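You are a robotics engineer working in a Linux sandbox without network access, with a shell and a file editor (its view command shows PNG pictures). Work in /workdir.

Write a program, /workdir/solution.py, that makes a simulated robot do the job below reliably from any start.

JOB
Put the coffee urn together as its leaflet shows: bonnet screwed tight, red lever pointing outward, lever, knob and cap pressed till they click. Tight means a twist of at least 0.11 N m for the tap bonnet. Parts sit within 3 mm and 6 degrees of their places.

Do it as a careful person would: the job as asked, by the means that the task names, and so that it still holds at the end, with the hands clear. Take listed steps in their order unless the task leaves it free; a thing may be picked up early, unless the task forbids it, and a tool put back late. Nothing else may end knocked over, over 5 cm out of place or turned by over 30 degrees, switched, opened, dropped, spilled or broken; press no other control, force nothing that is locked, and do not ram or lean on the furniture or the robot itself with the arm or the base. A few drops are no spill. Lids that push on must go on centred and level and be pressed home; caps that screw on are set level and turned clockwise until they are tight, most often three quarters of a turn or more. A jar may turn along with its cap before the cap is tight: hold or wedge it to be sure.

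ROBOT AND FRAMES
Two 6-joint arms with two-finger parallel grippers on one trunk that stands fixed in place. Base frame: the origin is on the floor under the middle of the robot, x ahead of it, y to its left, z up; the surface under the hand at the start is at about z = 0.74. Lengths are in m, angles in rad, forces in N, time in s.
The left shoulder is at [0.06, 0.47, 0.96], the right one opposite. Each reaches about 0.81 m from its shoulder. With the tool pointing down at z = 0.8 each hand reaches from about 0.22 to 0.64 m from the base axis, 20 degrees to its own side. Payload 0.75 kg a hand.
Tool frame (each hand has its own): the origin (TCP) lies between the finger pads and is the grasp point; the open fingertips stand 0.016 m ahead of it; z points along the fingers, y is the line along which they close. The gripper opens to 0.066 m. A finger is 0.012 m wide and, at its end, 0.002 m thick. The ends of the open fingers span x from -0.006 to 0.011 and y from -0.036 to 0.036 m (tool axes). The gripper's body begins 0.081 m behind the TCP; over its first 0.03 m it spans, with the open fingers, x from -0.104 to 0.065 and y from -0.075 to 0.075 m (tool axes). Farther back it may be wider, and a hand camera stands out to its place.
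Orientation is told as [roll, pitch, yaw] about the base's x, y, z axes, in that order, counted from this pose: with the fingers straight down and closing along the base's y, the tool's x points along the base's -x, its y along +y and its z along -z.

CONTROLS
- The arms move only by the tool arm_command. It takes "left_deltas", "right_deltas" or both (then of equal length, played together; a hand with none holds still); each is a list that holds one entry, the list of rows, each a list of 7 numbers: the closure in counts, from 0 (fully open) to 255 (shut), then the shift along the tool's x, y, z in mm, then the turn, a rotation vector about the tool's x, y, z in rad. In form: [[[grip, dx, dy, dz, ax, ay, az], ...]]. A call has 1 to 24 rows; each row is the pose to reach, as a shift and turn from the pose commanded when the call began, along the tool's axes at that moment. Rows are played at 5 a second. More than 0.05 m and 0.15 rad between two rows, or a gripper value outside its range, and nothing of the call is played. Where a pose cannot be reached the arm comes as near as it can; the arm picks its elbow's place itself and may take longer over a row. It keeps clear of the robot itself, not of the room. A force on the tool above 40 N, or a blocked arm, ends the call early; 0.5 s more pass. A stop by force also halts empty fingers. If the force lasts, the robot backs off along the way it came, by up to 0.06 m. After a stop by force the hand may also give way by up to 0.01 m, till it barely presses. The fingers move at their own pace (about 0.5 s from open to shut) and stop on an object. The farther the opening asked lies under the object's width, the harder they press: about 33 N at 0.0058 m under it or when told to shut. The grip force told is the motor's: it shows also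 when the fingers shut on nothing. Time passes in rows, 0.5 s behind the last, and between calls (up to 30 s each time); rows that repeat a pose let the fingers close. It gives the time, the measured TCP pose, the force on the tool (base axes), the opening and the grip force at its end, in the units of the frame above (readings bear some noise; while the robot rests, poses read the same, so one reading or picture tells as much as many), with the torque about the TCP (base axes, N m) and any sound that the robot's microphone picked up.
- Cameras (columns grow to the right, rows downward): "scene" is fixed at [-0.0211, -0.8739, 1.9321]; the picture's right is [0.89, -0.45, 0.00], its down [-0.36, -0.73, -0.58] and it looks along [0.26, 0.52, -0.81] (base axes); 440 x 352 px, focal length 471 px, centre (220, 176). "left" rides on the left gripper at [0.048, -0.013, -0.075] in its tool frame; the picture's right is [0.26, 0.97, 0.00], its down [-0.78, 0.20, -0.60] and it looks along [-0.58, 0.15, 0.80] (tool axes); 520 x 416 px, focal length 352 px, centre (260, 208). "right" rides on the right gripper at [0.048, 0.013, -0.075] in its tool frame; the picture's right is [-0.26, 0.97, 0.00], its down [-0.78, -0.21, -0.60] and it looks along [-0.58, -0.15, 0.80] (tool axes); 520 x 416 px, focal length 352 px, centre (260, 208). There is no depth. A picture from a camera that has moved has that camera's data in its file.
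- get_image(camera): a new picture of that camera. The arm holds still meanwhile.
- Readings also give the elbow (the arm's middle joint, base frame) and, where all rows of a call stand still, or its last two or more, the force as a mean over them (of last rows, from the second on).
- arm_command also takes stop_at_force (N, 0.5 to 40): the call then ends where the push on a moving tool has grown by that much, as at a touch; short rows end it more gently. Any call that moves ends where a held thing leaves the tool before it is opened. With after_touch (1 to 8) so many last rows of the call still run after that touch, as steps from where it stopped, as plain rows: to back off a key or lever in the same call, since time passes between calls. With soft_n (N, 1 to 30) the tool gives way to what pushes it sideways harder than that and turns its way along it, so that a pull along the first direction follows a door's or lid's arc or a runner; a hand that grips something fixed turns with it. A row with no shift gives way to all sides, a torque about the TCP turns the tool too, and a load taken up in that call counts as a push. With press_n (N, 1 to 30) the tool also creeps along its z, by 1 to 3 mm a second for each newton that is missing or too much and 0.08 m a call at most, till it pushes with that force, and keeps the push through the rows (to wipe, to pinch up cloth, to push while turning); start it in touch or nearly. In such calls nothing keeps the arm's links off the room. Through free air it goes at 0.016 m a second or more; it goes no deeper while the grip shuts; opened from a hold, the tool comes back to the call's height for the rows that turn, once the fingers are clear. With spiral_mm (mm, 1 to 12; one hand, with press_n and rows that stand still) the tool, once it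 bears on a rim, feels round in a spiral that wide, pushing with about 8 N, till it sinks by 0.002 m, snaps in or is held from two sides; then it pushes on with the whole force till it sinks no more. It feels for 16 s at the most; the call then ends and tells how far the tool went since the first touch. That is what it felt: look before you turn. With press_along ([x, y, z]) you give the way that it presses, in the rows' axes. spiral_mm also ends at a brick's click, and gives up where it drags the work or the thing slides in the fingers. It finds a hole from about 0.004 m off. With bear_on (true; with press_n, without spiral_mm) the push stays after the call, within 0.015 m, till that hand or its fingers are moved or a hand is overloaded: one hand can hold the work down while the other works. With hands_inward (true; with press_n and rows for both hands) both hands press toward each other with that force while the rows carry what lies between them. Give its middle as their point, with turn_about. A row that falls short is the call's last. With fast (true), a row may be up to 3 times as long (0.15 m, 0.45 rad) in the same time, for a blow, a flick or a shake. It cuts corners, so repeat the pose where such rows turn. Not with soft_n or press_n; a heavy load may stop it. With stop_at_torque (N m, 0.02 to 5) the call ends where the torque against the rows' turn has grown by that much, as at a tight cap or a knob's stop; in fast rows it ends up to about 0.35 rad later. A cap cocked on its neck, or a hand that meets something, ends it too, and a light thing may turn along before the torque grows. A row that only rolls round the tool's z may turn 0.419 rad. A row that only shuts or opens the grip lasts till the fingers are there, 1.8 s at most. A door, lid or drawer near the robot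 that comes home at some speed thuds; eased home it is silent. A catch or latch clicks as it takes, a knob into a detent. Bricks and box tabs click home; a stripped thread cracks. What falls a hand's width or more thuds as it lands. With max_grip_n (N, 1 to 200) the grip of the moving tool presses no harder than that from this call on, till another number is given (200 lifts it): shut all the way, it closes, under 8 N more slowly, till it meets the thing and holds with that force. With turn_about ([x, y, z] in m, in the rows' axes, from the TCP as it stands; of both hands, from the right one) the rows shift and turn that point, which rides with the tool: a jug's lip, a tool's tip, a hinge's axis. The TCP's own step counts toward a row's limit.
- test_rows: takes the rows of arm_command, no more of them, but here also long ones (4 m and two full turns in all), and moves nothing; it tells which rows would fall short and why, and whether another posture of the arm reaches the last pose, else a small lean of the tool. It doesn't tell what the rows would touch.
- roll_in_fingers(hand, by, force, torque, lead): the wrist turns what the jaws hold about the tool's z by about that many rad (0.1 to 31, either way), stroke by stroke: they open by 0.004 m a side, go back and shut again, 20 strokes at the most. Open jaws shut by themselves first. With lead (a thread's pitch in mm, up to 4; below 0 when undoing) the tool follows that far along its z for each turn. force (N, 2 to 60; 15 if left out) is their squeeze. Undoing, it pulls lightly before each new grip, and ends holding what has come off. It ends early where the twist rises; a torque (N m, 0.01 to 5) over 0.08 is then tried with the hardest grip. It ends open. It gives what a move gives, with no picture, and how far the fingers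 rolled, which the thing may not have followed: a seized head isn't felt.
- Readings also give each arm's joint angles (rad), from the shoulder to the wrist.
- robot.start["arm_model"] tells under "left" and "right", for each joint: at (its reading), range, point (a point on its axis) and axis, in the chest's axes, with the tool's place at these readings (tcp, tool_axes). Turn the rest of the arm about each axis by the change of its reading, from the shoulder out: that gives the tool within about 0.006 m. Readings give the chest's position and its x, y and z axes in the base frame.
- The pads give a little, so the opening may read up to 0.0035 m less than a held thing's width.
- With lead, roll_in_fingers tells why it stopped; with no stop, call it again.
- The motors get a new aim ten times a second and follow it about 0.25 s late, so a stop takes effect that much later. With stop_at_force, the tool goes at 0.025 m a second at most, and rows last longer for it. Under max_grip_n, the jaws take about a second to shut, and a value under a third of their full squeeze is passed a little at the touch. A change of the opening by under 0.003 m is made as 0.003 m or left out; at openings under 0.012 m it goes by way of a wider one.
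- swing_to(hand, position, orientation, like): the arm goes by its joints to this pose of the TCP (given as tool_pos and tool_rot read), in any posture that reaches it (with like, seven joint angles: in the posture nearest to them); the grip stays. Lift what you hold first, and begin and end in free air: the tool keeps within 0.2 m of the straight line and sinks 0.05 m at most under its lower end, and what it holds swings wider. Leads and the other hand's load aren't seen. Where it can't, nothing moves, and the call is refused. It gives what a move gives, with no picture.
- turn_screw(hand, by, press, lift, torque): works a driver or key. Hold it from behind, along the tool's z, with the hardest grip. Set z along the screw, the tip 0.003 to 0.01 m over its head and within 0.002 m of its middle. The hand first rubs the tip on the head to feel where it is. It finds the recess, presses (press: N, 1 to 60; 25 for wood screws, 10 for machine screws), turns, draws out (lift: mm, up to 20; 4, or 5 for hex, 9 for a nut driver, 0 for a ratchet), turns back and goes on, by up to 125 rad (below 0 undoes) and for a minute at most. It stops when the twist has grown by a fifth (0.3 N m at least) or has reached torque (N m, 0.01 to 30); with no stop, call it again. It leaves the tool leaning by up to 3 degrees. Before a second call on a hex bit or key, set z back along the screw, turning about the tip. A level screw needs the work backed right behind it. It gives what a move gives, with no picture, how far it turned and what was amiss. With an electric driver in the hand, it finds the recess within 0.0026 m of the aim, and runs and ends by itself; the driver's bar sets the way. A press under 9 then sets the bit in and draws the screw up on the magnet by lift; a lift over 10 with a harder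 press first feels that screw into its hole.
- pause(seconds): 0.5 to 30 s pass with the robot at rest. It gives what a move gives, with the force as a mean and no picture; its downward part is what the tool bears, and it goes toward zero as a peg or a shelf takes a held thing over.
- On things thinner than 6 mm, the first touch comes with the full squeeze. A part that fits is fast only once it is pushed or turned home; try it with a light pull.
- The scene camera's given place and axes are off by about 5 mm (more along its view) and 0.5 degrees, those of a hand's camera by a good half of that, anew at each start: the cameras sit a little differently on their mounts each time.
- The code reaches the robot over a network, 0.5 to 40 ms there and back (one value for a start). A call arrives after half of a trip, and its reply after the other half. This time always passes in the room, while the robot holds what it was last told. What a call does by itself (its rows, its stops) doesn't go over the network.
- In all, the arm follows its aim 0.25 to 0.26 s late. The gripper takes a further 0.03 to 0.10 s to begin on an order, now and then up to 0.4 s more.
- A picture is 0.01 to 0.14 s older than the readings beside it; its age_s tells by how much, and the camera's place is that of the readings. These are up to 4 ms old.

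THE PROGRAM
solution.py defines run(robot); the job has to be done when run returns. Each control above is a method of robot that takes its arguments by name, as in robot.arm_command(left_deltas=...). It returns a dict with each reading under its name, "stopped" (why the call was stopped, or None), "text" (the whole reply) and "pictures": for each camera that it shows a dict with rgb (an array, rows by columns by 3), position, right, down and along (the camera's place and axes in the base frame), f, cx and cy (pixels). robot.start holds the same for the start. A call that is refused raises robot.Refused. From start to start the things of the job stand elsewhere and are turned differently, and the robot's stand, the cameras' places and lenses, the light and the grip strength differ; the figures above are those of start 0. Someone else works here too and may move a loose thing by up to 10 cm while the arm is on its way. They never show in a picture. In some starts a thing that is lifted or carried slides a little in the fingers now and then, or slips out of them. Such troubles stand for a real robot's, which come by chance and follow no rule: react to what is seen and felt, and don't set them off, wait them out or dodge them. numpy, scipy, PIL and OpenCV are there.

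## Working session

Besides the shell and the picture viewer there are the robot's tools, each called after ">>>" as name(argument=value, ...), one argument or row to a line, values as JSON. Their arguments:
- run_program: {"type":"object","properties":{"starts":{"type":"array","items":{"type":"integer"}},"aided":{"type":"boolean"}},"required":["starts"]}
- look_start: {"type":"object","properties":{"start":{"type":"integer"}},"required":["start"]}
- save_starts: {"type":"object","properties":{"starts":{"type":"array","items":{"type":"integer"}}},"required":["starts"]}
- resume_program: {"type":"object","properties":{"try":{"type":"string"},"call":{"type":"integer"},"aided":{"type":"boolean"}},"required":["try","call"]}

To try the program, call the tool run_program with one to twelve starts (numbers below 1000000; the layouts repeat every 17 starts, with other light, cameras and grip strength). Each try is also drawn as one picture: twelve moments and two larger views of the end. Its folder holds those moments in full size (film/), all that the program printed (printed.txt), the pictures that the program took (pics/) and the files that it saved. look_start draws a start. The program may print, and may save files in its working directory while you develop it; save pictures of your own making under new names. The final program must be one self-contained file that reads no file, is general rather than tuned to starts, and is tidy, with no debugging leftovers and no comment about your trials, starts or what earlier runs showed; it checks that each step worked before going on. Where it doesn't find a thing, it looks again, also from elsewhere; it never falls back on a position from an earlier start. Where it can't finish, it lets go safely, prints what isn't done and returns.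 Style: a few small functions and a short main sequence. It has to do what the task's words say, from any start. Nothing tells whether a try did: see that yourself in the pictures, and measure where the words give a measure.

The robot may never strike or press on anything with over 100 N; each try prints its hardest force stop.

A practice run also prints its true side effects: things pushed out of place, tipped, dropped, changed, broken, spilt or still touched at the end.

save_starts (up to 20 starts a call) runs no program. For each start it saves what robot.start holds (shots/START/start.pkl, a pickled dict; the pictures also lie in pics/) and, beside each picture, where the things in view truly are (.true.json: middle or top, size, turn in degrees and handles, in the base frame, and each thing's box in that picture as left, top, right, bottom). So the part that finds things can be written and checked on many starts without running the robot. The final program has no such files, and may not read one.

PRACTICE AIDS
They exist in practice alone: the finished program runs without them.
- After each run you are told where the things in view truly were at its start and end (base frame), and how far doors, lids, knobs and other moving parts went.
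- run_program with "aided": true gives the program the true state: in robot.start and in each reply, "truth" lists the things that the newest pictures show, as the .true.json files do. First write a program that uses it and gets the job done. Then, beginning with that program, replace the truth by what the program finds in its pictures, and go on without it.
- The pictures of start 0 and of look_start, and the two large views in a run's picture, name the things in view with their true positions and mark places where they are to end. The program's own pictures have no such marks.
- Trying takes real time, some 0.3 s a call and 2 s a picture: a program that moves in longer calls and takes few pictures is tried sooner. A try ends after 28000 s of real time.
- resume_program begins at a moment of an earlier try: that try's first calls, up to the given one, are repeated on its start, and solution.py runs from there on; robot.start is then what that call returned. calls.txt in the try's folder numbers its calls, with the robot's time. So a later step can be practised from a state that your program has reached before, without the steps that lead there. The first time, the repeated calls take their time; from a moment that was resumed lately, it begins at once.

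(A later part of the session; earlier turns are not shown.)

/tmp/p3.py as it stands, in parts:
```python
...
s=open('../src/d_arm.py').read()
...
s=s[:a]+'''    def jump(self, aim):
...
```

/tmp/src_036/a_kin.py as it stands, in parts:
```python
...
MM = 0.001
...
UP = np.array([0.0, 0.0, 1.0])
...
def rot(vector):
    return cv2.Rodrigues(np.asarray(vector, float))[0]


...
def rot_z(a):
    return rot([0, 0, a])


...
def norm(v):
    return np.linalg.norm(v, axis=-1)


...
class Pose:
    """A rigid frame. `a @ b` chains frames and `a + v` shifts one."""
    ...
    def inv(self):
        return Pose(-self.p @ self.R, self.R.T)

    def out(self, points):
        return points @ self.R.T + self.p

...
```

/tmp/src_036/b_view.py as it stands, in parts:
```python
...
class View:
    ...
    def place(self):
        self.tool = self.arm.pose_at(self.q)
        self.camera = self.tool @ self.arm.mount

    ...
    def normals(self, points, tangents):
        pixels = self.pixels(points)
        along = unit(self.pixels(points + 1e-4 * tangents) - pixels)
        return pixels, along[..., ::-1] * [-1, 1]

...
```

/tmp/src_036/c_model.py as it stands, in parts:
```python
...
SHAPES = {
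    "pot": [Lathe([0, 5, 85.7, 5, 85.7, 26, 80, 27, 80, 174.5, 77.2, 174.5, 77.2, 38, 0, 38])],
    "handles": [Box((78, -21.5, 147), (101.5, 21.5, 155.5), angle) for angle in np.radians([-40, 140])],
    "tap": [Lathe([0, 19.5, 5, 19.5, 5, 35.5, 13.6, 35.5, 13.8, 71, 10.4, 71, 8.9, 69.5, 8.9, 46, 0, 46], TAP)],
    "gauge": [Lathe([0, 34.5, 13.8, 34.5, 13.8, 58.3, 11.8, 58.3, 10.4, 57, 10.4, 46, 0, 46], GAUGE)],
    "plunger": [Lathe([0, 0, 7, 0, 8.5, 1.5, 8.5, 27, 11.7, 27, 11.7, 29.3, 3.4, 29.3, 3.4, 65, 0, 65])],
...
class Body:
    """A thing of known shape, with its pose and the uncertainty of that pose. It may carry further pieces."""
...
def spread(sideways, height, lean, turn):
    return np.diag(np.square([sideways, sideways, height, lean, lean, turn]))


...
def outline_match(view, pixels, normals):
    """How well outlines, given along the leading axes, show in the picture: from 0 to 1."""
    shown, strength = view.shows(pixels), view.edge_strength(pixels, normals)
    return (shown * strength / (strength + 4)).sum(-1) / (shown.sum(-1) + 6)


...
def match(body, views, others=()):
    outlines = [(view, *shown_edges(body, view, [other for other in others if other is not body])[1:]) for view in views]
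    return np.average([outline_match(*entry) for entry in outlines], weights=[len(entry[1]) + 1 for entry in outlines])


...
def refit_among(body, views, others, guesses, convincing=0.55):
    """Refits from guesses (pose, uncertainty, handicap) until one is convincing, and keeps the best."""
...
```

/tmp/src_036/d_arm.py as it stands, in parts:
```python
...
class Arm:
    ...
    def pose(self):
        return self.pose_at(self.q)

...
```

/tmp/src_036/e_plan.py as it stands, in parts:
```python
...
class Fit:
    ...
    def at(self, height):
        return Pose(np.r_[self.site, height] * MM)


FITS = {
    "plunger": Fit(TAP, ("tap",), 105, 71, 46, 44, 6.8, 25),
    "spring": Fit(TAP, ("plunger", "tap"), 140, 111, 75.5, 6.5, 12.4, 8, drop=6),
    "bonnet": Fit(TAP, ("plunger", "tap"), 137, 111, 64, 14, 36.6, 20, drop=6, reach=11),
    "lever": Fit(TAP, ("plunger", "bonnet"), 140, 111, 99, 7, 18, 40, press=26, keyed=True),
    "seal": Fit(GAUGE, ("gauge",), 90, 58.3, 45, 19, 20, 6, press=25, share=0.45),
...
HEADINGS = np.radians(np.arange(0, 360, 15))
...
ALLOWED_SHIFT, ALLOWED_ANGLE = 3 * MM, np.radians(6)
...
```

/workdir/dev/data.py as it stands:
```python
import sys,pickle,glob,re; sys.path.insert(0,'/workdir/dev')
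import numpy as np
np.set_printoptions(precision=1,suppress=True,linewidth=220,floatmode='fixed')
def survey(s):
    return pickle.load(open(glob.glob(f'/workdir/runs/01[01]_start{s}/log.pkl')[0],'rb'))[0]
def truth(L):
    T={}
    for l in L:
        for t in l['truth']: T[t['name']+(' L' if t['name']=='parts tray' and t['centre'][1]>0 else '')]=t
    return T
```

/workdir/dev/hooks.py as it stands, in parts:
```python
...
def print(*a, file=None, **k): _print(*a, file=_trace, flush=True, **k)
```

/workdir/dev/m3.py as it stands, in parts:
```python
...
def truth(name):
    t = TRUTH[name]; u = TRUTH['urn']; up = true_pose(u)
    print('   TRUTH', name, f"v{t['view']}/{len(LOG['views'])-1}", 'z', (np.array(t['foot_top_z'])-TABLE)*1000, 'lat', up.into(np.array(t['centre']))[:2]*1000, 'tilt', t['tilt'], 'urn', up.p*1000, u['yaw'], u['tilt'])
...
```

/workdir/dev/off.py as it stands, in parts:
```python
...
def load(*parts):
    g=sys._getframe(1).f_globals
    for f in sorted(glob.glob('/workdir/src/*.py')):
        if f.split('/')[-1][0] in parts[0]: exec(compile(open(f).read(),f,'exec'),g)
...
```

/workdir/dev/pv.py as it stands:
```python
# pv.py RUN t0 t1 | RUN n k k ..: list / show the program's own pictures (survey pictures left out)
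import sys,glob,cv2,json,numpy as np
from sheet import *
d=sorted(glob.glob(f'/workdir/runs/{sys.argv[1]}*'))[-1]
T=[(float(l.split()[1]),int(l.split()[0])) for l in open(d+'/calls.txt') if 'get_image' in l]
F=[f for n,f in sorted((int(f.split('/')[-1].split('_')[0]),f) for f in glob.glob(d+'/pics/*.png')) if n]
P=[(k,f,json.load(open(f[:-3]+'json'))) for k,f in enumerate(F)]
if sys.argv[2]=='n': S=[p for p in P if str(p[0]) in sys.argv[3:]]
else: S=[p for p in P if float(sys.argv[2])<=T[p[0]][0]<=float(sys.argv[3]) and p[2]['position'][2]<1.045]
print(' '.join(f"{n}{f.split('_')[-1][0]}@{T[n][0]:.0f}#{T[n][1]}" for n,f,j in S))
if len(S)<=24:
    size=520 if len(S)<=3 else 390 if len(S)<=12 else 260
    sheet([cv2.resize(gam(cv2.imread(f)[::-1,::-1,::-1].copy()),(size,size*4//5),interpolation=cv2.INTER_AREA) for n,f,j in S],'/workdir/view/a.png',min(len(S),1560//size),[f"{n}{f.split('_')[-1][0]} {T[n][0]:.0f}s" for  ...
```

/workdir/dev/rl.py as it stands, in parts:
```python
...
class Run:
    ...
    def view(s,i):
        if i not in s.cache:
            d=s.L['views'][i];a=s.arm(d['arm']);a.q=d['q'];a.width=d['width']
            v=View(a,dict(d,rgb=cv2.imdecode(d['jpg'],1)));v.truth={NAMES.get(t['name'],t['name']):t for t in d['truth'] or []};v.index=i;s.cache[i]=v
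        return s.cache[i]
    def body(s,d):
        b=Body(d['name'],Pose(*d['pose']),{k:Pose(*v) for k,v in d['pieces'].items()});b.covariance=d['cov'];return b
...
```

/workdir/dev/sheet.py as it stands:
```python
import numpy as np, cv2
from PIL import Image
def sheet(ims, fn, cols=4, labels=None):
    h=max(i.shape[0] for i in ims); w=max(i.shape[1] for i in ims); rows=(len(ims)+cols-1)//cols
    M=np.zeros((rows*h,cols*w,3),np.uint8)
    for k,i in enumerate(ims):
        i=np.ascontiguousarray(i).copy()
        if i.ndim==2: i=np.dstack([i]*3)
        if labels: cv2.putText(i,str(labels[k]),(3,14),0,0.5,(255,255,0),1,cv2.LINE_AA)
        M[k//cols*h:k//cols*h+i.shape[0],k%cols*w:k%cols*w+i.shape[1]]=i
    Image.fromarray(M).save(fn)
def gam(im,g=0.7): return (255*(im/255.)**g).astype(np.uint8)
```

View /workdir/view/a.png

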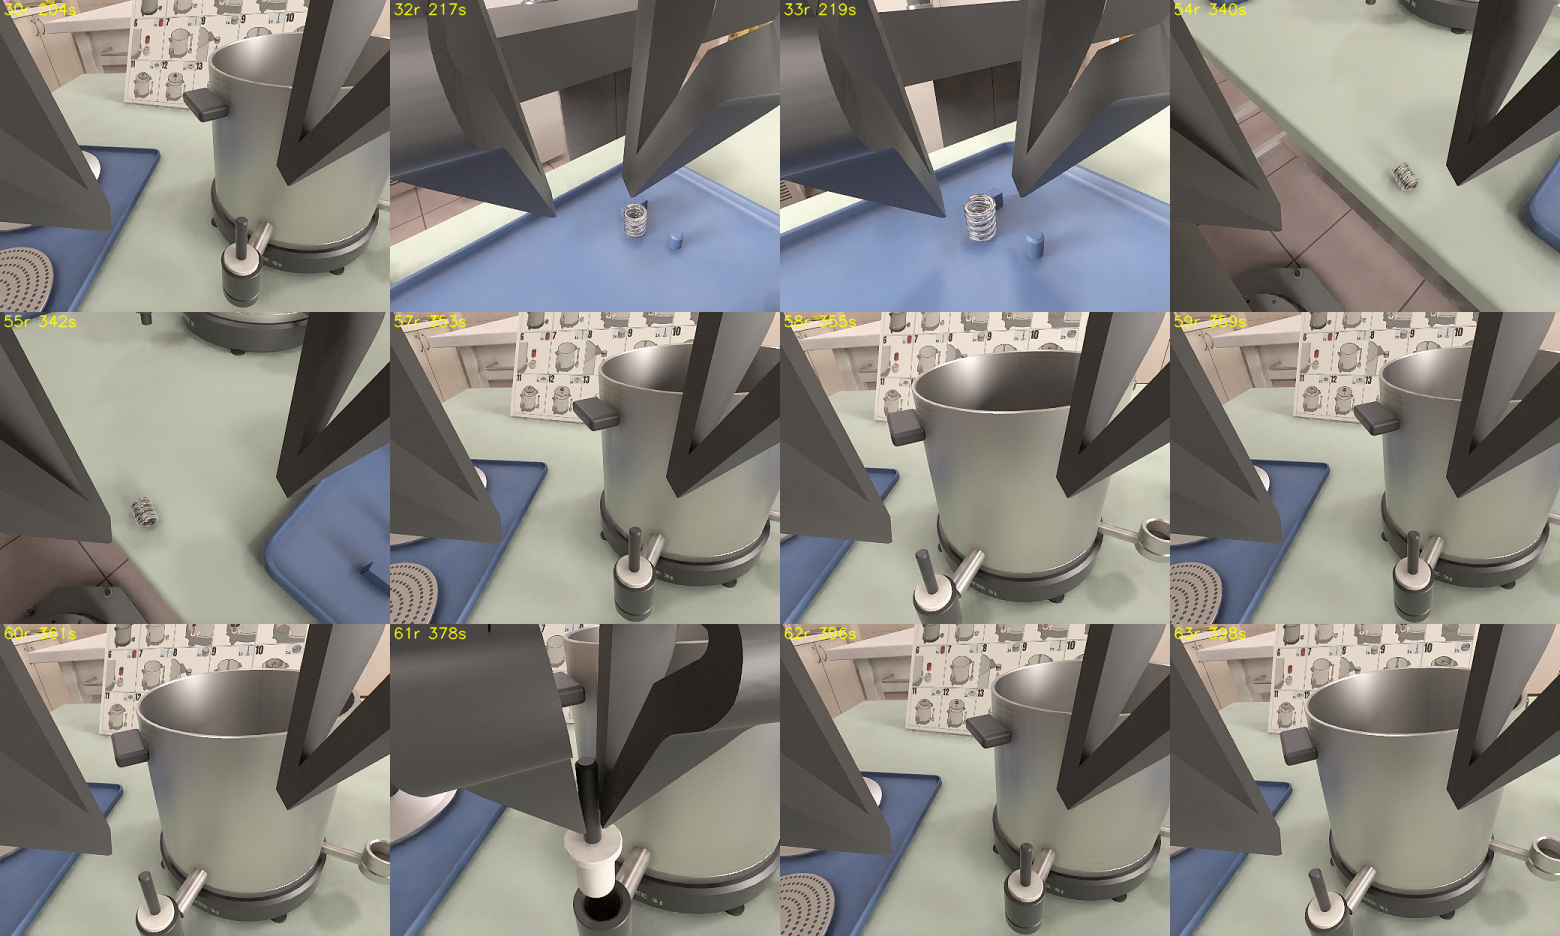

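```bash
cd /workdir/dev; python3 pv.py 036_start179 n 64 65 67 88 89 92 95 96 98 120 122 124 125 127 129 130 133 137 138 139 162 186 189 192; grep -h -A6 "== spring" ../runs/02[79]*/trace.txt | grep " grip" | tr '\n' ' '; grep -h "INSPECT spring" ../runs/0{27,29,35}*/trace.txt | cut -c1-150
```

```text
64r@409#207 65r@428#222 67r@452#237 88r@575#294 89r@577#296 92r@612#303 95r@630#315 96r@651#329 98r@688#334 120r@814#395 122r@854#401 124r@872#412 125r@895#426 127r@939#434 129r@964#447 130r@984#460 133l@1007#469 137l@1027#485 138l@1032#489 139l@1057#508 162l@1185#562 186r@1334#631 189r@1367#639 192r@1389#652
 INSPECT spring True 0.43 d[-0.1 -0.7  1.1] lean 0.3 yaw 0 fast False TRUE v39 d[-1.9 -0.8  0.3] tilt 0 yaw 42 urn [565.0  23.0] -94.0 0
 INSPECT spring True 0.21 d[-0.2 -0.4  0.4] lean 0.2 yaw -0 fast False TRUE v39 d[-1.3 -0.7  0.3] tilt 0 yaw 49 urn [530.0 -84.0] -98.0 0
 INSPECT spring True 0.03 d[-0.0 -0.1 -0.1] lean 0.0 yaw -0 fast False TRUE v38 d[-1.1  0.6  0.3] tilt 0 yaw -150 urn [559.0 -19.0] -92.0 0
 INSPECT spring True 0.32 d[ 0.0 -0.6  0.7] lean 0.2 yaw 0 fast False TRUE v42 d[-1.2  1.2  0.3] tilt 0 yaw 32 urn [536.0  36.0] -108.0 0
 INSPECT spring True 0.32 d[ 0.5 -0.7  0.4] lean 0.1 yaw 0 fast False TRUE v39 d[0.2 0.2 0.3] tilt 0 yaw 156 urn [542.0   1.0] -109.0 0
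 INSPECT spring True 0.19 d[-0.1  0.4 -0.4] lean 0.4 yaw -0 fast False TRUE v39 d[-1.0 -0.4  0.3] tilt 0 yaw -73 urn [514.0  16.0] -92.0 0
 INSPECT spring True 0.27 d[ 0.3 -0.2 -0.7] lean 0.2 yaw 0 fast False TRUE v38 d[-0.7 -0.4  0.3] tilt 0 yaw -78 urn [529.0  31.0] -107.0 0
 INSPECT spring True 0.23 d[-0.1  0.2 -0.6] lean 0.2 yaw -0 fast False TRUE v39 d[-0.5 -0.8  0.3] tilt 0 yaw -95 urn [574.0 119.0] -89.0 0
 INSPECT spring True 0.44 d[-0.2 -0.2  1.3] lean 0.1 yaw 0 fast False TRUE v39 d[-1.9 -0.8  0.3] tilt 0 yaw 54 urn [565.0  23.0] -94.0 0
 INSPECT spring True 0.46 d[ 0.0 -0.9  1.0] lean 0.2 yaw 0 fast False TRUE v42 d[-0.9  0.2  0.3] tilt 0 yaw 51 urn [536.0  36.0] -108.0 0
 INSPECT spring True 0.04 d[ 0.1 -0.1  0.1] lean 0.1 yaw 0 fast False TRUE v40 d[0.2 0.2 0.3] tilt 0 yaw 160 urn [542.0   1.0] -109.0 0
 INSPECT spring True 0.14 d[-0.2  0.3  0.2] lean 0.2 yaw -0 fast False TRUE v39 d[-0.7 -0.4  0.3] tilt 0 yaw -69 urn [529.0  31.0] -107.0 0
 INSPECT spring True 0.16 d[ 0.1  0.3 -1.3] lean 0.1 yaw -0 fast False TRUE v39 d[-0.5 -0.8  0.3] tilt 0 yaw -92 urn [574.0 119.0] -89.0 0
 INSPECT spring True 0.39 d[0.0 0.4 1.1] lean 0.4 yaw -0 fast False TRUE v42 d[-1.4  1.2  0.3] tilt 0 yaw 175 urn [583.0  62.0] -89.0 0
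 INSPECT spring True 0.12 d[-0.1  0.3 -0.6] lean 0.1 yaw -0 fast False TRUE v38 d[-0.8  0.7  0.3] tilt 0 yaw 57 urn [582.0   8.0] -104.0 0
 INSPECT spring True 0.11 d[-0.2 -0.2  0.2] lean 0.2 yaw -0 fast False TRUE v38 d[-1.4 -1.7  0.3] tilt 0 yaw -129 urn [536.0 -85.0] -72.0 0
 INSPECT spring True 0.19 d[ 0.3 -0.1 -1.4] lean 0.2 yaw 0 fast False TRUE v88 d[-2.0 -0.5  0.3] tilt 0 yaw -102 urn [524.0 -53.0] -97.0 0
 INSPECT spring True 0.78 d[-0.5 -1.5  1.7] lean 1.0 yaw -0 fast False TRUE v85 d[-1.1 -1.7  0.3] tilt 0 yaw -29 urn [447.0  -9.0] -98.0 0
 INSPECT spring True 0.50 d[-0.4 -0.6  1.4] lean 0.2 yaw 0 fast False TRUE v93 d[-1.9 -0.8  0.3] tilt 0 yaw 39 urn [565.0  23.0] -94.0 0
 INSPECT spring True 0.13 d[ 0.1 -0.3 -0.5] lean 0.3 yaw 0 fast False TRUE v87 d[-1.0 -0.4  0.3] tilt 0 yaw -70 urn [514.0  16.0] -92.0 0
 INSPECT spring True 0.10 d[ 0.2 -0.2 -0.5] lean 0.0 yaw 0 fast False TRUE v92 d[-0.5 -1.8  0.3] tilt 0 yaw -98 urn [574.0 119.0] -89.0 0
 INSPECT spring True 0.08 d[-0.2  0.0 -0.2] lean 0.3 yaw -0 fast False TRUE v90 d[-1.4  0.2  0.3] tilt 0 yaw 144 urn [583.0  62.0] -89.0 0
```

View /workdir/view/a.png

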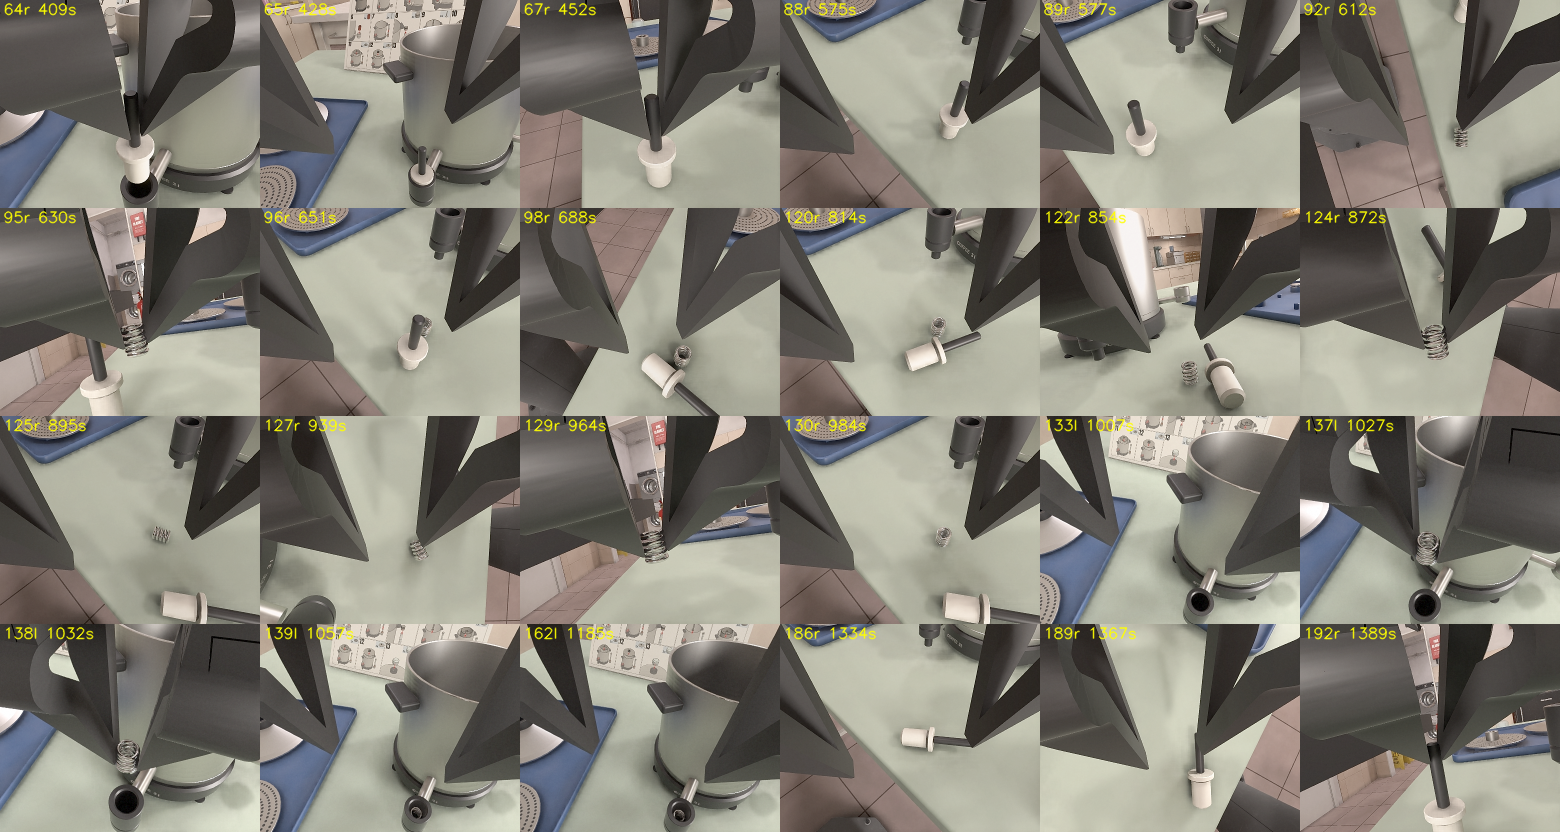

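```bash
cd /workdir/dev; cat rl.py off.py; cat t57.py | head -40; for f in ../runs/02[79]*/trace.txt; do grep -v "  fit" $f | grep -A8 "== spring" | grep " grip" | head -1; done | tr '\n' ' '; ls -d ../runs/0{22,23,27,28,29,30,33,35}*/log.pkl | wc -l; python3 pv.py 036_start180 430 800
```

```text
from off import *
load('defg')
class Run:
    def __init__(s,name):
        s.dir=sorted(glob.glob(f'/workdir/runs/{name}*'))[-1];s.L=pickle.load(open(s.dir+'/log.pkl','rb'));s.cache={}
    def arm(s,n):
        a=Arm.__new__(Arm);c=s.L['cal'][n];a.name=n;a.side=1 if n=='left' else -1;a.zero=c['zero'];a.shift=c['shift'];a.mount=Pose(*c['mount']);a.table_colour=c['table_colour'];a.held=None;return a
    def view(s,i):
        if i not in s.cache:
            d=s.L['views'][i];a=s.arm(d['arm']);a.q=d['q'];a.width=d['width']
            v=View(a,dict(d,rgb=cv2.imdecode(d['jpg'],1)));v.truth={NAMES.get(t['name'],t['name']):t for t in d['truth'] or []};v.index=i;s.cache[i]=v
        return s.cache[i]
    def body(s,d):
        b=Body(d['name'],Pose(*d['pose']),{k:Pose(*v) for k,v in d['pieces'].items()});b.covariance=d['cov'];return b
    def fit(s,i):
        f=s.L['fits'][i];return s.view(f['view']),s.body(f['before']),s.body(f['after']),[s.body(o) for o in f['others']],f
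    def show(s,i,size=390,which='after',full=False):
        v,b0,b1,o,f=s.fit(i);b=b1 if which=='after' else b0
        if full or 'urn' in b.pieces: im=cv2.resize(overlay(v,[b],o),(size,size*4//5),interpolation=cv2.INTER_AREA)
        else:
            P=b.edges(v,o)[0];P=P if len(P) else b.pose.p[None];c=(P.max(0)+P.min(0))/2;im=overlay(v,[b],o,c,max(.018,.6*norm(P.max(0)-P.min(0))),size)
        return im,f"{i} {f['tag'][-8:]} {list(b.pieces)[-1]} {f['quality']:.2f}"
    def raw(s,i,size=390): return cv2.resize(gam(s.view(i).rgb)[::-1,::-1],(size,size*4//5),interpolation=cv2.INTER_AREA),f'v{i}'
if __name__=='__main__':
    r=Run(sys.argv[1]);A=sys.argv[2:];size=520 if len(A)<=3 else 390 if len(A)<=8 else 310
    o=[r.raw(int(a[1:]),size) if a[0]=='v' else r.show(int(a[1:]),size,full=True) if a[0]=='F' else r.show(int(a[1:]),size,'before') if a[0]=='b' else r.show(int(a),size) for a in A]
    sheet([x[0] for x in o],'/workdir/view/a.png',min(len(A),1560//size),[x[1] for x in o])
from data import *; from sheet import *
import glob,time
def load(*parts):
    g=sys._getframe(1).f_globals
    for f in sorted(glob.glob('/workdir/src/*.py')):
        if f.split('/')[-1][0] in parts[0]: exec(compile(open(f).read(),f,'exec'),g)
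load('abc')
class FakeArm:
    def __init__(s,name):
        s.name=name;s.side=1 if name=='left' else -1;s.zero=np.zeros(6);s.shift=np.zeros(3);s.mount=nominal_mount(s.side)
    def take(s,r):
        n=s.name;s.read=Pose(r[n+'_tool_pos'],Rotation.from_euler('xyz',r[n+'_tool_rot']).as_matrix()@FINGERS_DOWN);s.q=inverse(s.side,s.read,r[n+'_joint angles'][5]<0);s.width=r[n+'_gripper_width']
    def pose_at(s,q): return forward(s.side,q+s.zero)+s.shift
def views_of(L,arm):
    V=[]
    for l in L:
        if l['arm']==arm.name: arm.take(l['r']);V.append(View(arm,l['pic']))
    return V
def dots(im,uv,col=(255,255,0),scale=1,rad=0):
    for u,v in uv:
        if abs(u)<5000 and abs(v)<5000: cv2.circle(im,(int(round((u+.5)*scale-.5)),int(round((v+.5)*scale-.5))),rad,col,-1)

def calibrated(L,n):
    a=FakeArm(n);V=views_of(L,a);calibrate_mount(a,V);calibrate_colour(a,V)
    for v in V: v.place();v.mask_fingers()
    return a,V,calibrate_arm(a,V)
def cached(s):
    import os
    L=survey(s);fn=f'/tmp/cal{s}.pkl';out={}
    if not os.path.exists(fn):
        d={}
        for n in('right','left'):
            a,V,t=calibrated(L,n);d[n]=(a.zero,a.shift,a.mount.p,a.mount.R,a.table_colour,t.p,t.R)
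        pickle.dump(d,open(fn,'wb'))
    for n,d in pickle.load(open(fn,'rb')).items():
        a=FakeArm(n);a.zero,a.shift,a.mount,a.table_colour=d[0],d[1],Pose(d[2],d[3]),d[4];out[n]=(a,views_of(L,a),Pose(d[5],d[6]))
    return out,truth(L)
NAMES={'coffee urn':'urn','tap plunger':'plunger','tap spring':'spring','tap bonnet':'bonnet','tap lever':'lever','gauge seal':'seal','gauge tube':'tube','gauge cap':'cap','pump tube':'pump','grounds basket':'basket','water spreader':'spreader','urn lid':'lid','sight knob':'knob','parts tray':'right tray','parts tray L':'left tray'}
def true_pose(t):
    n=t['name'];R=rot_z(np.radians(t['yaw']-90));p=np.r_[t['centre'][:2],t['foot_top_z'][0]]
    if n=='coffee urn': p=p+R@[-.027,-.026,0]
    if n=='tap lever': p=p+R@[-.0165,0,0]
    if n=='parts tray': R=rot_z(np.radians(t['yaw']+90))
    return Pose(p,R)
def overlay(v,bodies,others=(),centre=None,half=None,size=400,g=.7):
    if centre is None: M=np.array([[-1.,0,519],[0,-1,415]]);wh=(520,416);k=1
    else:
        c=v.pixels(centre);k=size/2/(v.f*half/v.camera.into(centre)[2]);M=np.array([[-k,0,size/2+c[0]*k],[0,-k,size/2+c[1]*k]]);wh=(size,size)
    im=cv2.warpAffine(gam(v.rgb,g),M,wh,flags=cv2.INTER_CUBIC)
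    for b in bodies:
        uv=v.pixels(b.edges(v,[o for o in others if o is not b],3.5)[0]);dots(im,uv[v.shows(uv)]@M[:,:2].T+M[:,2],rad=1)
    return im
# standing vs inverted scores at examine views
from rl import *
import re
load('h')
def cases(name):
    for d in sorted(glob.glob('/workdir/runs/0*/trace.txt')):
        L=[int(m.group(1)) for m in re.finditer(rf' EXAM {name} v(\d+)',open(d).read())]
        if not L: continue
        try: r=Run(d.split('/')[-2])
        except Exception: continue
        for i in L:
            if i>=len(r.L['views']): continue
            V=[r.view(i-1),r.view(i)];t=V[1].truth.get(name) or V[0].truth.get(name)
            F=[k for k,f in enumerate(r.L['fits']) if f['view']==i and name in f['after']['pieces']]
            if not t or not F: continue
            _,b0,_,o,_=r.fit(F[0])
            if norm((b0.middle-t['centre'])[:2])<.02: yield d.split('/')[-2],V,b0,o,t
if __name__=='__main__':
  name=sys.argv[1];R={'cap':6.3,'bonnet':14.5,'knob':11.5}[name]*MM
  for run,V,b,o,t in cases(name):
    middle=b.middle;spot=ground(o,middle,middle+.001,1)[0];res=[]
    for kind in ('standing','lying','inverted'):
        refit_among(b,V,o,[(p+spot,spread(5*MM,2.5*MM,.06,.12),0) for p in attitudes(name,kind)],convincing=1)
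        res.append(f"{kind[:4]} {match(b,V,o):.2f} dz{(b.middle[2]-t['centre'][2])*1e3:4.1f}")
    a=HEADINGS;P=b.pose.out(R*np.c_[np.cos(a),np.sin(a),0*a]);T=np.c_[-np.sin(a),np.cos(a),0*a]@b.pose.R.T
    print(run,V[1].index,'tilt',t['tilt'],' | '.join(res),'bore',[round(float(outline_match(v,*v.normals(P,T))),2) for v in V],flush=True)
 grip w12.6 g8.0  grip w12.9 g5.2  grip w13.0 g6.3  grip w12.1 g7.3  grip w12.2 g5.7  grip w12.8 g9.0  grip w12.7 g8.4  grip w12.2 g5.9  grip w12.2 g6.5  grip w11.8 g11.3  grip w12.1 g5.1  grip w12.0 g5.3  grip w12.5 g7.2  grip w12.5 g6.9  grip w13.0 g9.1  grip w13.0 g6.4 56
56r@436#259 57r@446#266 58r@456#273 59r@468#281 60r@482#291 61r@493#299 62r@504#306 63r@515#314 64r@527#322 65r@537#329 66r@548#336 67r@558#343 68r@568#350 69r@581#360 70r@583#362 71r@590#364 72r@592#366 73r@602#370 74r@604#372 76r@621#380 77r@624#382 78r@658#409 79r@660#411 101r@788#463 102r@790#465 103r@798#467 104r@800#469
```

```bash
cd /workdir/dev; cat > t61.py <<'E'
# present / absent scores on the urn
from rl import *
import os
load('hi')
def cases(pattern, names):
    for d in sorted(glob.glob(f'/workdir/runs/{pattern}*/log.pkl')):
        r=Run(d.split('/')[-2]);F=r.L['fits']
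        for k in range(1,len(F)-1):
            if F[k]['tag']=='scout' and F[k-1]['tag']=='scout' and F[k]['view']==F[k-1]['view'] and F[k+1]['tag'] in('locate*','find_on_urn*'):
                name=F[k+1]['after']['name']
                if name not in names: continue
                site=r.body(F[k]['after']);rest=r.body(F[k]['others'][0]);V=[r.view(i) for i in F[k]['views']]
                there=F[k+1]['tag']!='locate*'
                if there:
                    t=V[1].truth.get(name) or V[0].truth.get(name)
                    if not t or norm(np.array(t['centre'])-(site.pose@FITS[name].at(FITS[name].seat+SHAPES[name][0].top*500)).p)>.04: there=None
                yield r.dir.split('/')[-1],name,there,V,site,rest
def fit_on(name,V,site,rest):
    fit=FITS[name];place=lambda h:site.pose@fit.at(h);part=Body(name,place(fit.seat))
    seat, askew = place(fit.seat), spread(1.5 * MM, 3 * MM, 0.06, 0.15)
    cocked = [(fit.seat + 2, 0.2), (fit.entry - 4, 0.2), (fit.entry - 4, 0.45)]
    guesses = [(seat, spread(0.5 * MM, 1.5 * MM, 0.01, 0.08), 0)]
    guesses += [(place(height), askew, 0.05) for height in np.arange(fit.seat + 3, fit.entry + 4, 8)]
    guesses += [(place(height) @ Pose(R=rot(lean * rot_z(heading)[:, 0])), askew, 0.1) for height, lean in cocked for heading in HEADINGS[::4]]
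    refit_among(part,V,[site,rest],guesses)
    e=seat.inv()@part.pose;e.p[2]*=1 if e.p[2]>0 else .3
    return part,max(norm(e.p)/ALLOWED_SHIFT,e.lean/ALLOWED_ANGLE)
if __name__=='__main__':
    import collections
    S=collections.defaultdict(list)
    for pat in sys.argv[1].split(','):
      for run,name,there,V,site,rest in cases(pat,sys.argv[2:] or FITS):
        part,e=fit_on(name,V,site,rest);S[name,there].append((match(part,V,[site,rest]),e))
    for name in FITS:
        for there in(True,False,None):
            if S[name,there]: print(name,there,' '.join(f"{m:.2f}"+('*' if e<1 and not there else '') for m,e in sorted(S[name,there])))
E
(timeout 560 python3 t61.py 029 > /tmp/a1.txt 2>&1 &) ; time timeout 560 python3 t61.py 027 > /tmp/a2.txt 2>&1; sleep 20; cat /tmp/a1.txt; echo; cat /tmp/a2.txt; python3 pv.py 036_start180 n 71 73 74 76 77 78 79 101 102 103 104 105
```

```text
plunger True 0.60 0.68 0.69 0.70 0.70 0.71 0.73 0.73
plunger False 0.19* 0.23* 0.24* 0.25* 0.25* 0.28* 0.29* 0.32*
spring True 0.32 0.37 0.37 0.38 0.41 0.41 0.44 0.45
spring False 0.18 0.23 0.27 0.27 0.28 0.31 0.33 0.34
bonnet True 0.48 0.53 0.55 0.55 0.57 0.58 0.59 0.61 0.61
bonnet False 0.17* 0.19* 0.19* 0.19* 0.19* 0.21* 0.24* 0.24*
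lever True 0.54 0.56 0.57 0.57 0.58 0.59 0.59 0.60 0.62
lever False 0.07* 0.07* 0.09* 0.10* 0.12* 0.13 0.16 0.19
seal True 0.49 0.55 0.56 0.60 0.62 0.63 0.63 0.63 0.64 0.65
seal False 0.30 0.33 0.34 0.35 0.35 0.37 0.41 0.41 0.43
tube True 0.36 0.45 0.46 0.46 0.48 0.50 0.54 0.56
tube False 0.17 0.18 0.22 0.23 0.23 0.25 0.28 0.33
cap True 0.46 0.51 0.53 0.53 0.55 0.58 0.59 0.59 0.63
cap False 0.09* 0.12 0.14* 0.15 0.18 0.19 0.22 0.22
pump True 0.39 0.43 0.45 0.46 0.46 0.49 0.53 0.63
pump False 0.04* 0.04* 0.05* 0.06* 0.19 0.20 0.22 0.22
basket True 0.68 0.68 0.68 0.70 0.71 0.72 0.72 0.73
basket False 0.10* 0.17 0.17 0.19 0.20 0.21 0.21 0.21
spreader True 0.58 0.61 0.63 0.63 0.63 0.65 0.65 0.67 0.67 0.71
spreader False 0.28* 0.30* 0.31* 0.33* 0.34* 0.35* 0.38* 0.41*
lid True 0.66 0.66 0.67 0.70 0.70 0.71 0.71 0.73
lid False 0.17* 0.24* 0.24* 0.25* 0.30 0.32 0.34 0.34
knob True 0.33 0.36 0.37 0.39 0.40 0.43 0.43 0.50
knob False 0.16* 0.16* 0.18* 0.18* 0.24* 0.24* 0.25 0.43

plunger True 0.67 0.68 0.68 0.69 0.69 0.70 0.73 0.73
plunger False 0.20* 0.21* 0.24* 0.24* 0.25* 0.26* 0.26* 0.30*
spring True 0.37 0.37 0.38 0.40 0.44 0.44 0.44 0.46
spring False 0.26 0.27 0.28 0.29 0.32 0.32 0.33 0.35
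bonnet True 0.49 0.50 0.51 0.52 0.52 0.53 0.54 0.57 0.58 0.61
bonnet False 0.10* 0.16* 0.17* 0.17* 0.18* 0.20* 0.24 0.24*
lever True 0.51 0.52 0.58 0.58 0.60 0.60 0.61 0.61
lever False 0.08* 0.08* 0.10* 0.10* 0.10* 0.13 0.17 0.18
seal True 0.52 0.53 0.56 0.57 0.58 0.58 0.58 0.60 0.60 0.63 0.64
seal False 0.27* 0.31 0.33 0.35 0.40 0.41 0.41 0.42
tube True 0.43 0.45 0.46 0.47 0.47 0.47 0.49 0.55
tube False 0.17 0.21 0.25 0.25 0.25 0.26 0.33 0.33
cap True 0.42 0.43 0.47 0.47 0.50 0.53 0.54 0.54 0.55 0.56 0.62
cap False 0.08* 0.10* 0.14* 0.15 0.15* 0.16* 0.16 0.16
pump True 0.40 0.43 0.43 0.44 0.52 0.55 0.56 0.56
pump False 0.04* 0.05* 0.05* 0.05* 0.06* 0.13 0.17 0.20
basket True 0.64 0.66 0.67 0.68 0.68 0.69 0.70 0.72
basket False 0.17 0.18 0.18 0.19 0.20 0.20 0.21 0.22 0.24
spreader True 0.63 0.63 0.64 0.65 0.66 0.66 0.67 0.69
spreader False 0.22* 0.33* 0.34* 0.34* 0.35* 0.36* 0.37* 0.38*
lid True 0.64 0.64 0.64 0.65 0.66 0.68 0.68 0.69 0.71 0.71
lid False 0.21* 0.22 0.23* 0.25* 0.26* 0.31 0.32 0.36
knob True 0.35 0.36 0.36 0.39 0.39 0.41 0.42 0.48
knob False 0.16* 0.16* 0.17* 0.17* 0.17* 0.19* 0.29 0.33 0.42
71r@590#364 73r@602#370 74r@604#372 76r@621#380 77r@624#382 78r@658#409 79r@660#411 101r@788#463 102r@790#465 103r@798#467 104r@800#469 105r@830#472
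real	8m32.080s
user	7m44.058s
sys	0m3.577s
```

View /workdir/view/a.png

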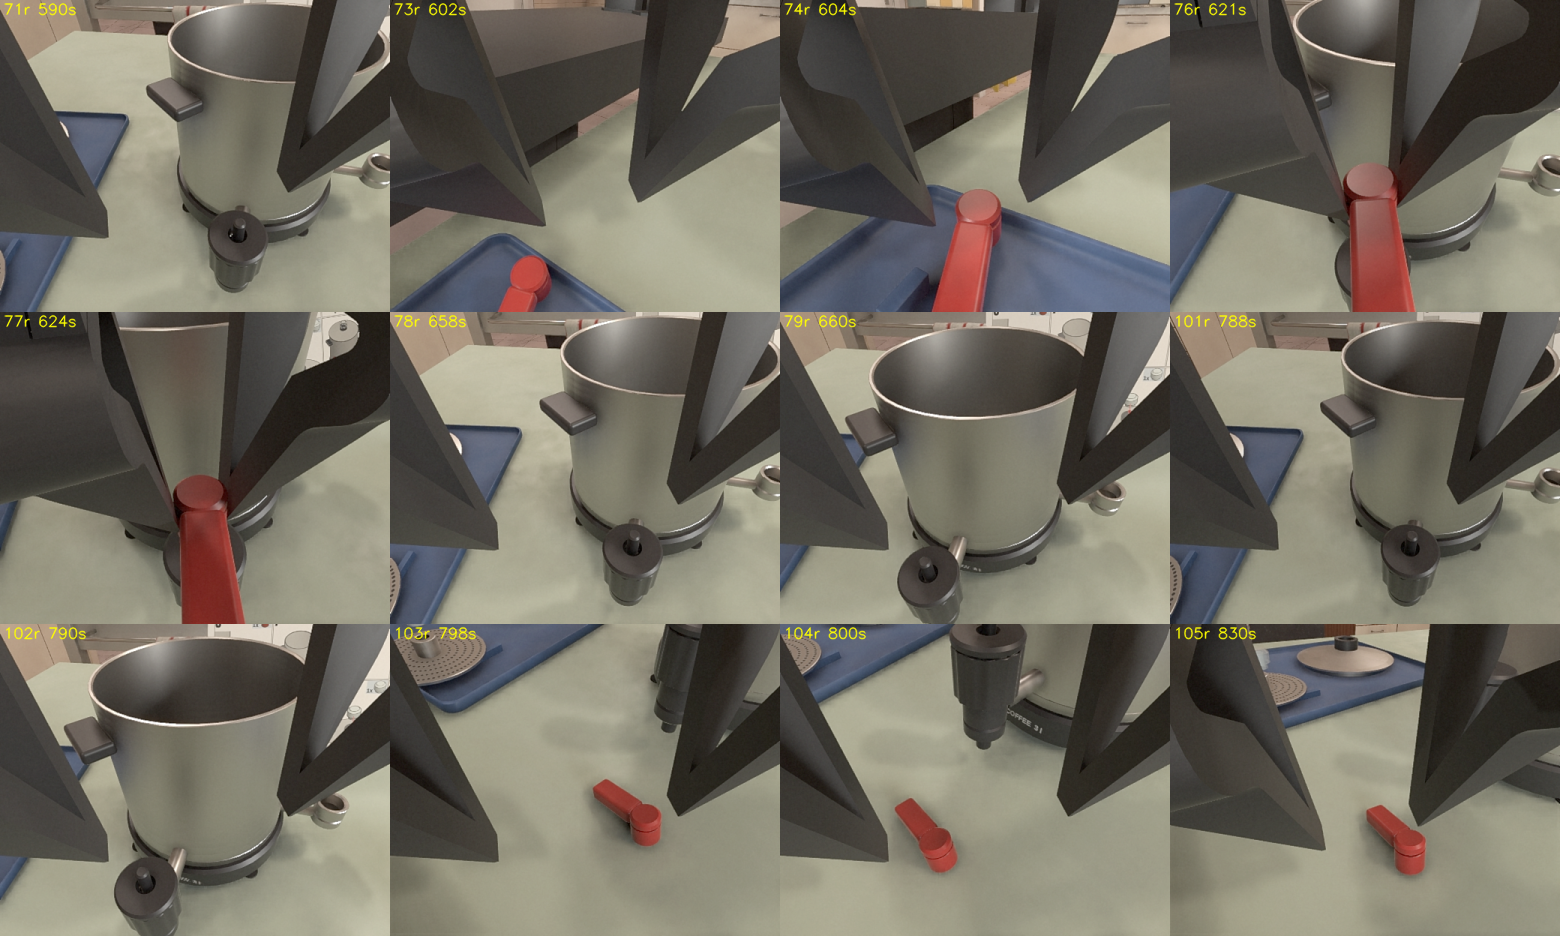

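```bash
cd /workdir/dev; cat > t62.py <<'E'
from t61 import *
def rings_show(part, views, radius, heights):
    outward = np.array([part.pose.R @ rot_z(angle)[:, 0] for angle in HEADINGS])
    rings = np.array([part.pose.out(height * MM * UP) + radius * MM * outward for height in heights]), np.cross(part.pose.axis, outward)
    return np.mean([outline_match(view, *view.normals(*rings)) for view in views])
def ring_low(part, views, radius, heights):
    outward = np.array([part.pose.R @ rot_z(angle)[:, 0] for angle in HEADINGS])
    rings = np.array([part.pose.out(height * MM * UP) + radius * MM * outward for height in heights]), np.cross(part.pose.axis, outward)
    return np.median([outline_match(view, *view.normals(*rings)) for view in views])
H=np.arange(3,14,.5)
def sc(p,V): return f"{match(p,V):.2f}/{rings_show(p,V,5.3,H):.2f}/{rings_show(p,V,3,H):.2f}/{ring_low(p,V,3,H):.2f}"
if sys.argv[1]=='urn':
  S={True:[],False:[],None:[]}
  for pat in sys.argv[2].split(','):
    for run,name,there,V,site,rest in cases(pat,['spring']):
        part,e=fit_on(name,V,site,rest);S[there].append(sc(part,V))
  for k in S: print(k,' '.join(sorted(S[k],key=lambda s:s[10:])))
else:
  for d in sorted(glob.glob('/workdir/runs/0[23]*/log.pkl')):
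    if d.split('/')[-2][:3] not in sys.argv[2]: continue
    r=Run(d.split('/')[-2]);F=r.L['fits'];out=[]
    if 'cal' not in r.L: continue
    for k,f in enumerate(F):
        last=k+1==len(F) or F[k+1]['view']!=f['view']
        if f['after']['name']=='spring' and last and (f['tag'].startswith(('examine','fit_as')) or f['tag']=='locate*' and f['views']==sorted(f['views']) and len(f['views'])<3):
            same=[g for g in F[max(0,k-80):k+1] if g['view']==f['view'] and g['after']['name']=='spring'];g=max(same,key=lambda g:g['quality'])
            V=[r.view(i) for i in f['views']][-2 if f['tag']!='locate*' else -1:];p=r.body(g['after']);t=V[-1].truth.get('spring')
            ok=t and norm((p.middle-t['centre'])[:2])<.012
            out.append(f"{f['tag'][0]}{'T' if ok else 'F'}{'l' if p.fallen else 's'} "+sc(p,V))
    print(d.split('/')[-2],' '.join(out),flush=True)
E
(timeout 280 python3 t62.py loose 023,024,027,029,035 > /tmp/a1.txt 2>&1 &) ; time timeout 280 python3 t62.py urn 027,029,035 > /tmp/a2.txt 2>&1; cat /tmp/a2.txt; cat /tmp/a1.txt
```

```text
True 0.33/0.16/0.18/0.16 0.33/0.16/0.18/0.16 0.36/0.19/0.18/0.18 0.32/0.19/0.18/0.18 0.35/0.20/0.20/0.17 0.34/0.18/0.20/0.17 0.37/0.17/0.20/0.19 0.36/0.14/0.20/0.19 0.42/0.22/0.20/0.20 0.37/0.19/0.20/0.22 0.35/0.17/0.21/0.17 0.33/0.13/0.21/0.19 0.38/0.20/0.21/0.20 0.38/0.14/0.21/0.20 0.34/0.18/0.21/0.20 0.37/0.19/0.21/0.21 0.32/0.20/0.21/0.22 0.34/0.14/0.22/0.20 0.29/0.19/0.23/0.20 0.39/0.21/0.24/0.24 0.38/0.21/0.24/0.25 0.38/0.22/0.25/0.24
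False 0.26/0.12/0.04/0.03 0.27/0.13/0.05/0.03 0.29/0.17/0.05/0.05 0.27/0.13/0.05/0.05 0.25/0.11/0.05/0.05 0.28/0.15/0.05/0.05 0.31/0.15/0.05/0.05 0.27/0.11/0.06/0.05 0.24/0.09/0.06/0.05 0.27/0.13/0.06/0.05 0.17/0.14/0.06/0.05 0.24/0.12/0.07/0.06 0.30/0.12/0.07/0.07 0.30/0.12/0.07/0.08 0.28/0.14/0.08/0.06 0.29/0.13/0.08/0.07 0.35/0.10/0.09/0.03 0.28/0.13/0.09/0.07 0.23/0.09/0.10/0.10 0.27/0.13/0.12/0.11 0.28/0.14/0.12/0.11 0.20/0.07/0.17/0.18 0.27/0.27/0.27/0.23
None 
023_start70 lTs 0.42/0.26/0.23/0.24 lTs 0.41/0.25/0.21/0.19
023_start76 lTs 0.50/0.31/0.25/0.23 lTs 0.40/0.27/0.28/0.29 lTs 0.41/0.23/0.23/0.23 lTs 0.44/0.25/0.23/0.23 eTs 0.30/0.19/0.22/0.21 lTs 0.39/0.20/0.20/0.16 lTs 0.36/0.26/0.26/0.25
023_start78 lTs 0.51/0.23/0.22/0.23 lTs 0.48/0.28/0.23/0.23
023_start79 lTs 0.44/0.30/0.27/0.27 lTs 0.42/0.29/0.28/0.27
023_start80 lTs 0.38/0.30/0.25/0.26 lFs 0.06/0.03/0.02/0.02 eTs 0.46/0.22/0.26/0.24 lTs 0.41/0.24/0.26/0.25 lTs 0.39/0.24/0.24/0.22
023_start81 lTs 0.50/0.19/0.19/0.18 lTs 0.51/0.23/0.24/0.24 lTs 0.46/0.24/0.20/0.17 lTs 0.43/0.25/0.22/0.22
023_start82 lTs 0.62/0.25/0.23/0.20 lTs 0.60/0.27/0.27/0.27 lTs 0.38/0.19/0.22/0.19 lTs 0.37/0.22/0.23/0.21
023_start83 lTs 0.55/0.26/0.21/0.19 lTs 0.45/0.25/0.27/0.27
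023_start84 lTs 0.56/0.29/0.27/0.28 lTs 0.56/0.32/0.26/0.25
023_start88 lTs 0.36/0.21/0.21/0.21 lTs 0.35/0.23/0.21/0.22
023_start92 lTs 0.33/0.16/0.18/0.17 lTs 0.35/0.21/0.21/0.21
023_start94 lTs 0.58/0.30/0.25/0.25 lTs 0.54/0.29/0.26/0.25
024_start100 
024_start101 
024_start102 
024_start103 
024_start104 
024_start105 
027_start124 lTs 0.34/0.21/0.18/0.18 lTs 0.37/0.21/0.24/0.24
027_start125 lTs 0.54/0.18/0.23/0.19 lTs 0.53/0.29/0.29/0.27
027_start126 lTs 0.45/0.23/0.24/0.24 lTs 0.41/0.27/0.23/0.23
027_start127 lTs 0.50/0.20/0.17/0.16 lTs 0.45/0.23/0.22/0.23 lTs 0.51/0.21/0.23/0.22 lTs 0.43/0.27/0.20/0.19
027_start128 lTs 0.53/0.20/0.19/0.17 lTs 0.40/0.25/0.22/0.21
027_start129 lTs 0.56/0.27/0.21/0.22 lTs 0.49/0.30/0.28/0.29
027_start130 lTs 0.46/0.26/0.23/0.24 lTs 0.47/0.27/0.22/0.22
027_start131 lTs 0.43/0.26/0.23/0.21 lTs 0.44/0.29/0.24/0.24
029_start141 lTs 0.39/0.24/0.23/0.23 lTs 0.42/0.25/0.23/0.22
029_start144 lTs 0.48/0.25/0.23/0.23 lTs 0.49/0.29/0.25/0.25 lTs 0.39/0.17/0.20/0.17 lTs 0.35/0.21/0.21/0.21
029_start145 lTs 0.50/0.26/0.24/0.23 lTs 0.50/0.25/0.24/0.22
029_start147 lTs 0.50/0.27/0.24/0.24 lTs 0.48/0.30/0.28/0.29
029_start148 lTs 0.42/0.24/0.25/0.26 lTs 0.43/0.28/0.21/0.21
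029_start149 lTs 0.65/0.27/0.30/0.31 lTs 0.65/0.29/0.23/0.22 lTs 0.48/0.21/0.19/0.18 lTs 0.42/0.21/0.19/0.19
029_start151 lTs 0.46/0.25/0.22/0.23 lTs 0.45/0.27/0.23/0.24
029_start156 lTs 0.54/0.23/0.21/0.21 lTs 0.46/0.31/0.30/0.29
035_start119 lTs 0.44/0.25/0.20/0.19 lTs 0.45/0.26/0.25/0.25 eTs 0.55/0.25/0.25/0.24 lTs 0.55/0.23/0.25/0.22 lTs 0.46/0.27/0.25/0.25
035_start121 lTs 0.43/0.21/0.26/0.26 lTs 0.36/0.27/0.23/0.22 eTs 0.41/0.23/0.23/0.23 lTs 0.44/0.24/0.21/0.21 lTs 0.48/0.23/0.21/0.21
035_start124 lTs 0.32/0.21/0.23/0.22 lTs 0.31/0.22/0.22/0.21 eTs 0.30/0.21/0.22/0.20 lTs 0.27/0.22/0.21/0.22 lTs 0.32/0.20/0.21/0.21
035_start127 lTs 0.47/0.21/0.20/0.18 lTs 0.43/0.21/0.23/0.24 eFl 0.41/0.18/0.16/0.15 eFl 0.43/0.18/0.14/0.12 eFl 0.42/0.16/0.17/0.16 eFl 0.40/0.14/0.19/0.22 eFl 0.40/0.17/0.12/0.12 eFl 0.18/0.14/0.16/0.12 eFl 0.17/0.17/0.13/0.11 eFl 0.20/0.15/0.14/0.12
035_start129 lTs 0.45/0.29/0.26/0.26 lTs 0.44/0.30/0.28/0.28 eTs 0.51/0.26/0.23/0.23 lTs 0.53/0.30/0.25/0.26 lTs 0.51/0.30/0.27/0.27
035_start131 lTs 0.40/0.28/0.25/0.27 lTs 0.37/0.25/0.25/0.25 eTs 0.53/0.23/0.21/0.19 lTs 0.44/0.27/0.26/0.26 lTs 0.48/0.27/0.23/0.23
035_start132 lTs 0.61/0.23/0.27/0.26 lTs 0.61/0.29/0.21/0.20 eTs 0.51/0.23/0.24/0.25 lTs 0.53/0.30/0.22/0.21 lTs 0.46/0.29/0.25/0.25 lTs 0.41/0.18/0.20/0.18 lTs 0.37/0.23/0.24/0.24
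035_start134 lTs 0.41/0.22/0.24/0.22 lTs 0.42/0.28/0.27/0.25 eTs 0.55/0.22/0.22/0.19 lTs 0.61/0.29/0.29/0.29 lTs 0.52/0.29/0.25/0.26 eFl 0.42/0.13/0.08/0.08 eFl 0.47/0.13/0.07/0.06 eFl 0.40/0.13/0.08/0.06 eFl 0.47/0.13/0.07/0.06 eFl 0.29/0.16/0.17/0.19 eFl 0.39/0.19/0.17/0.17 eFl 0.26/0.16/0.16/0.16
real	1m37.868s
user	1m34.239s
sys	0m2.915s
```

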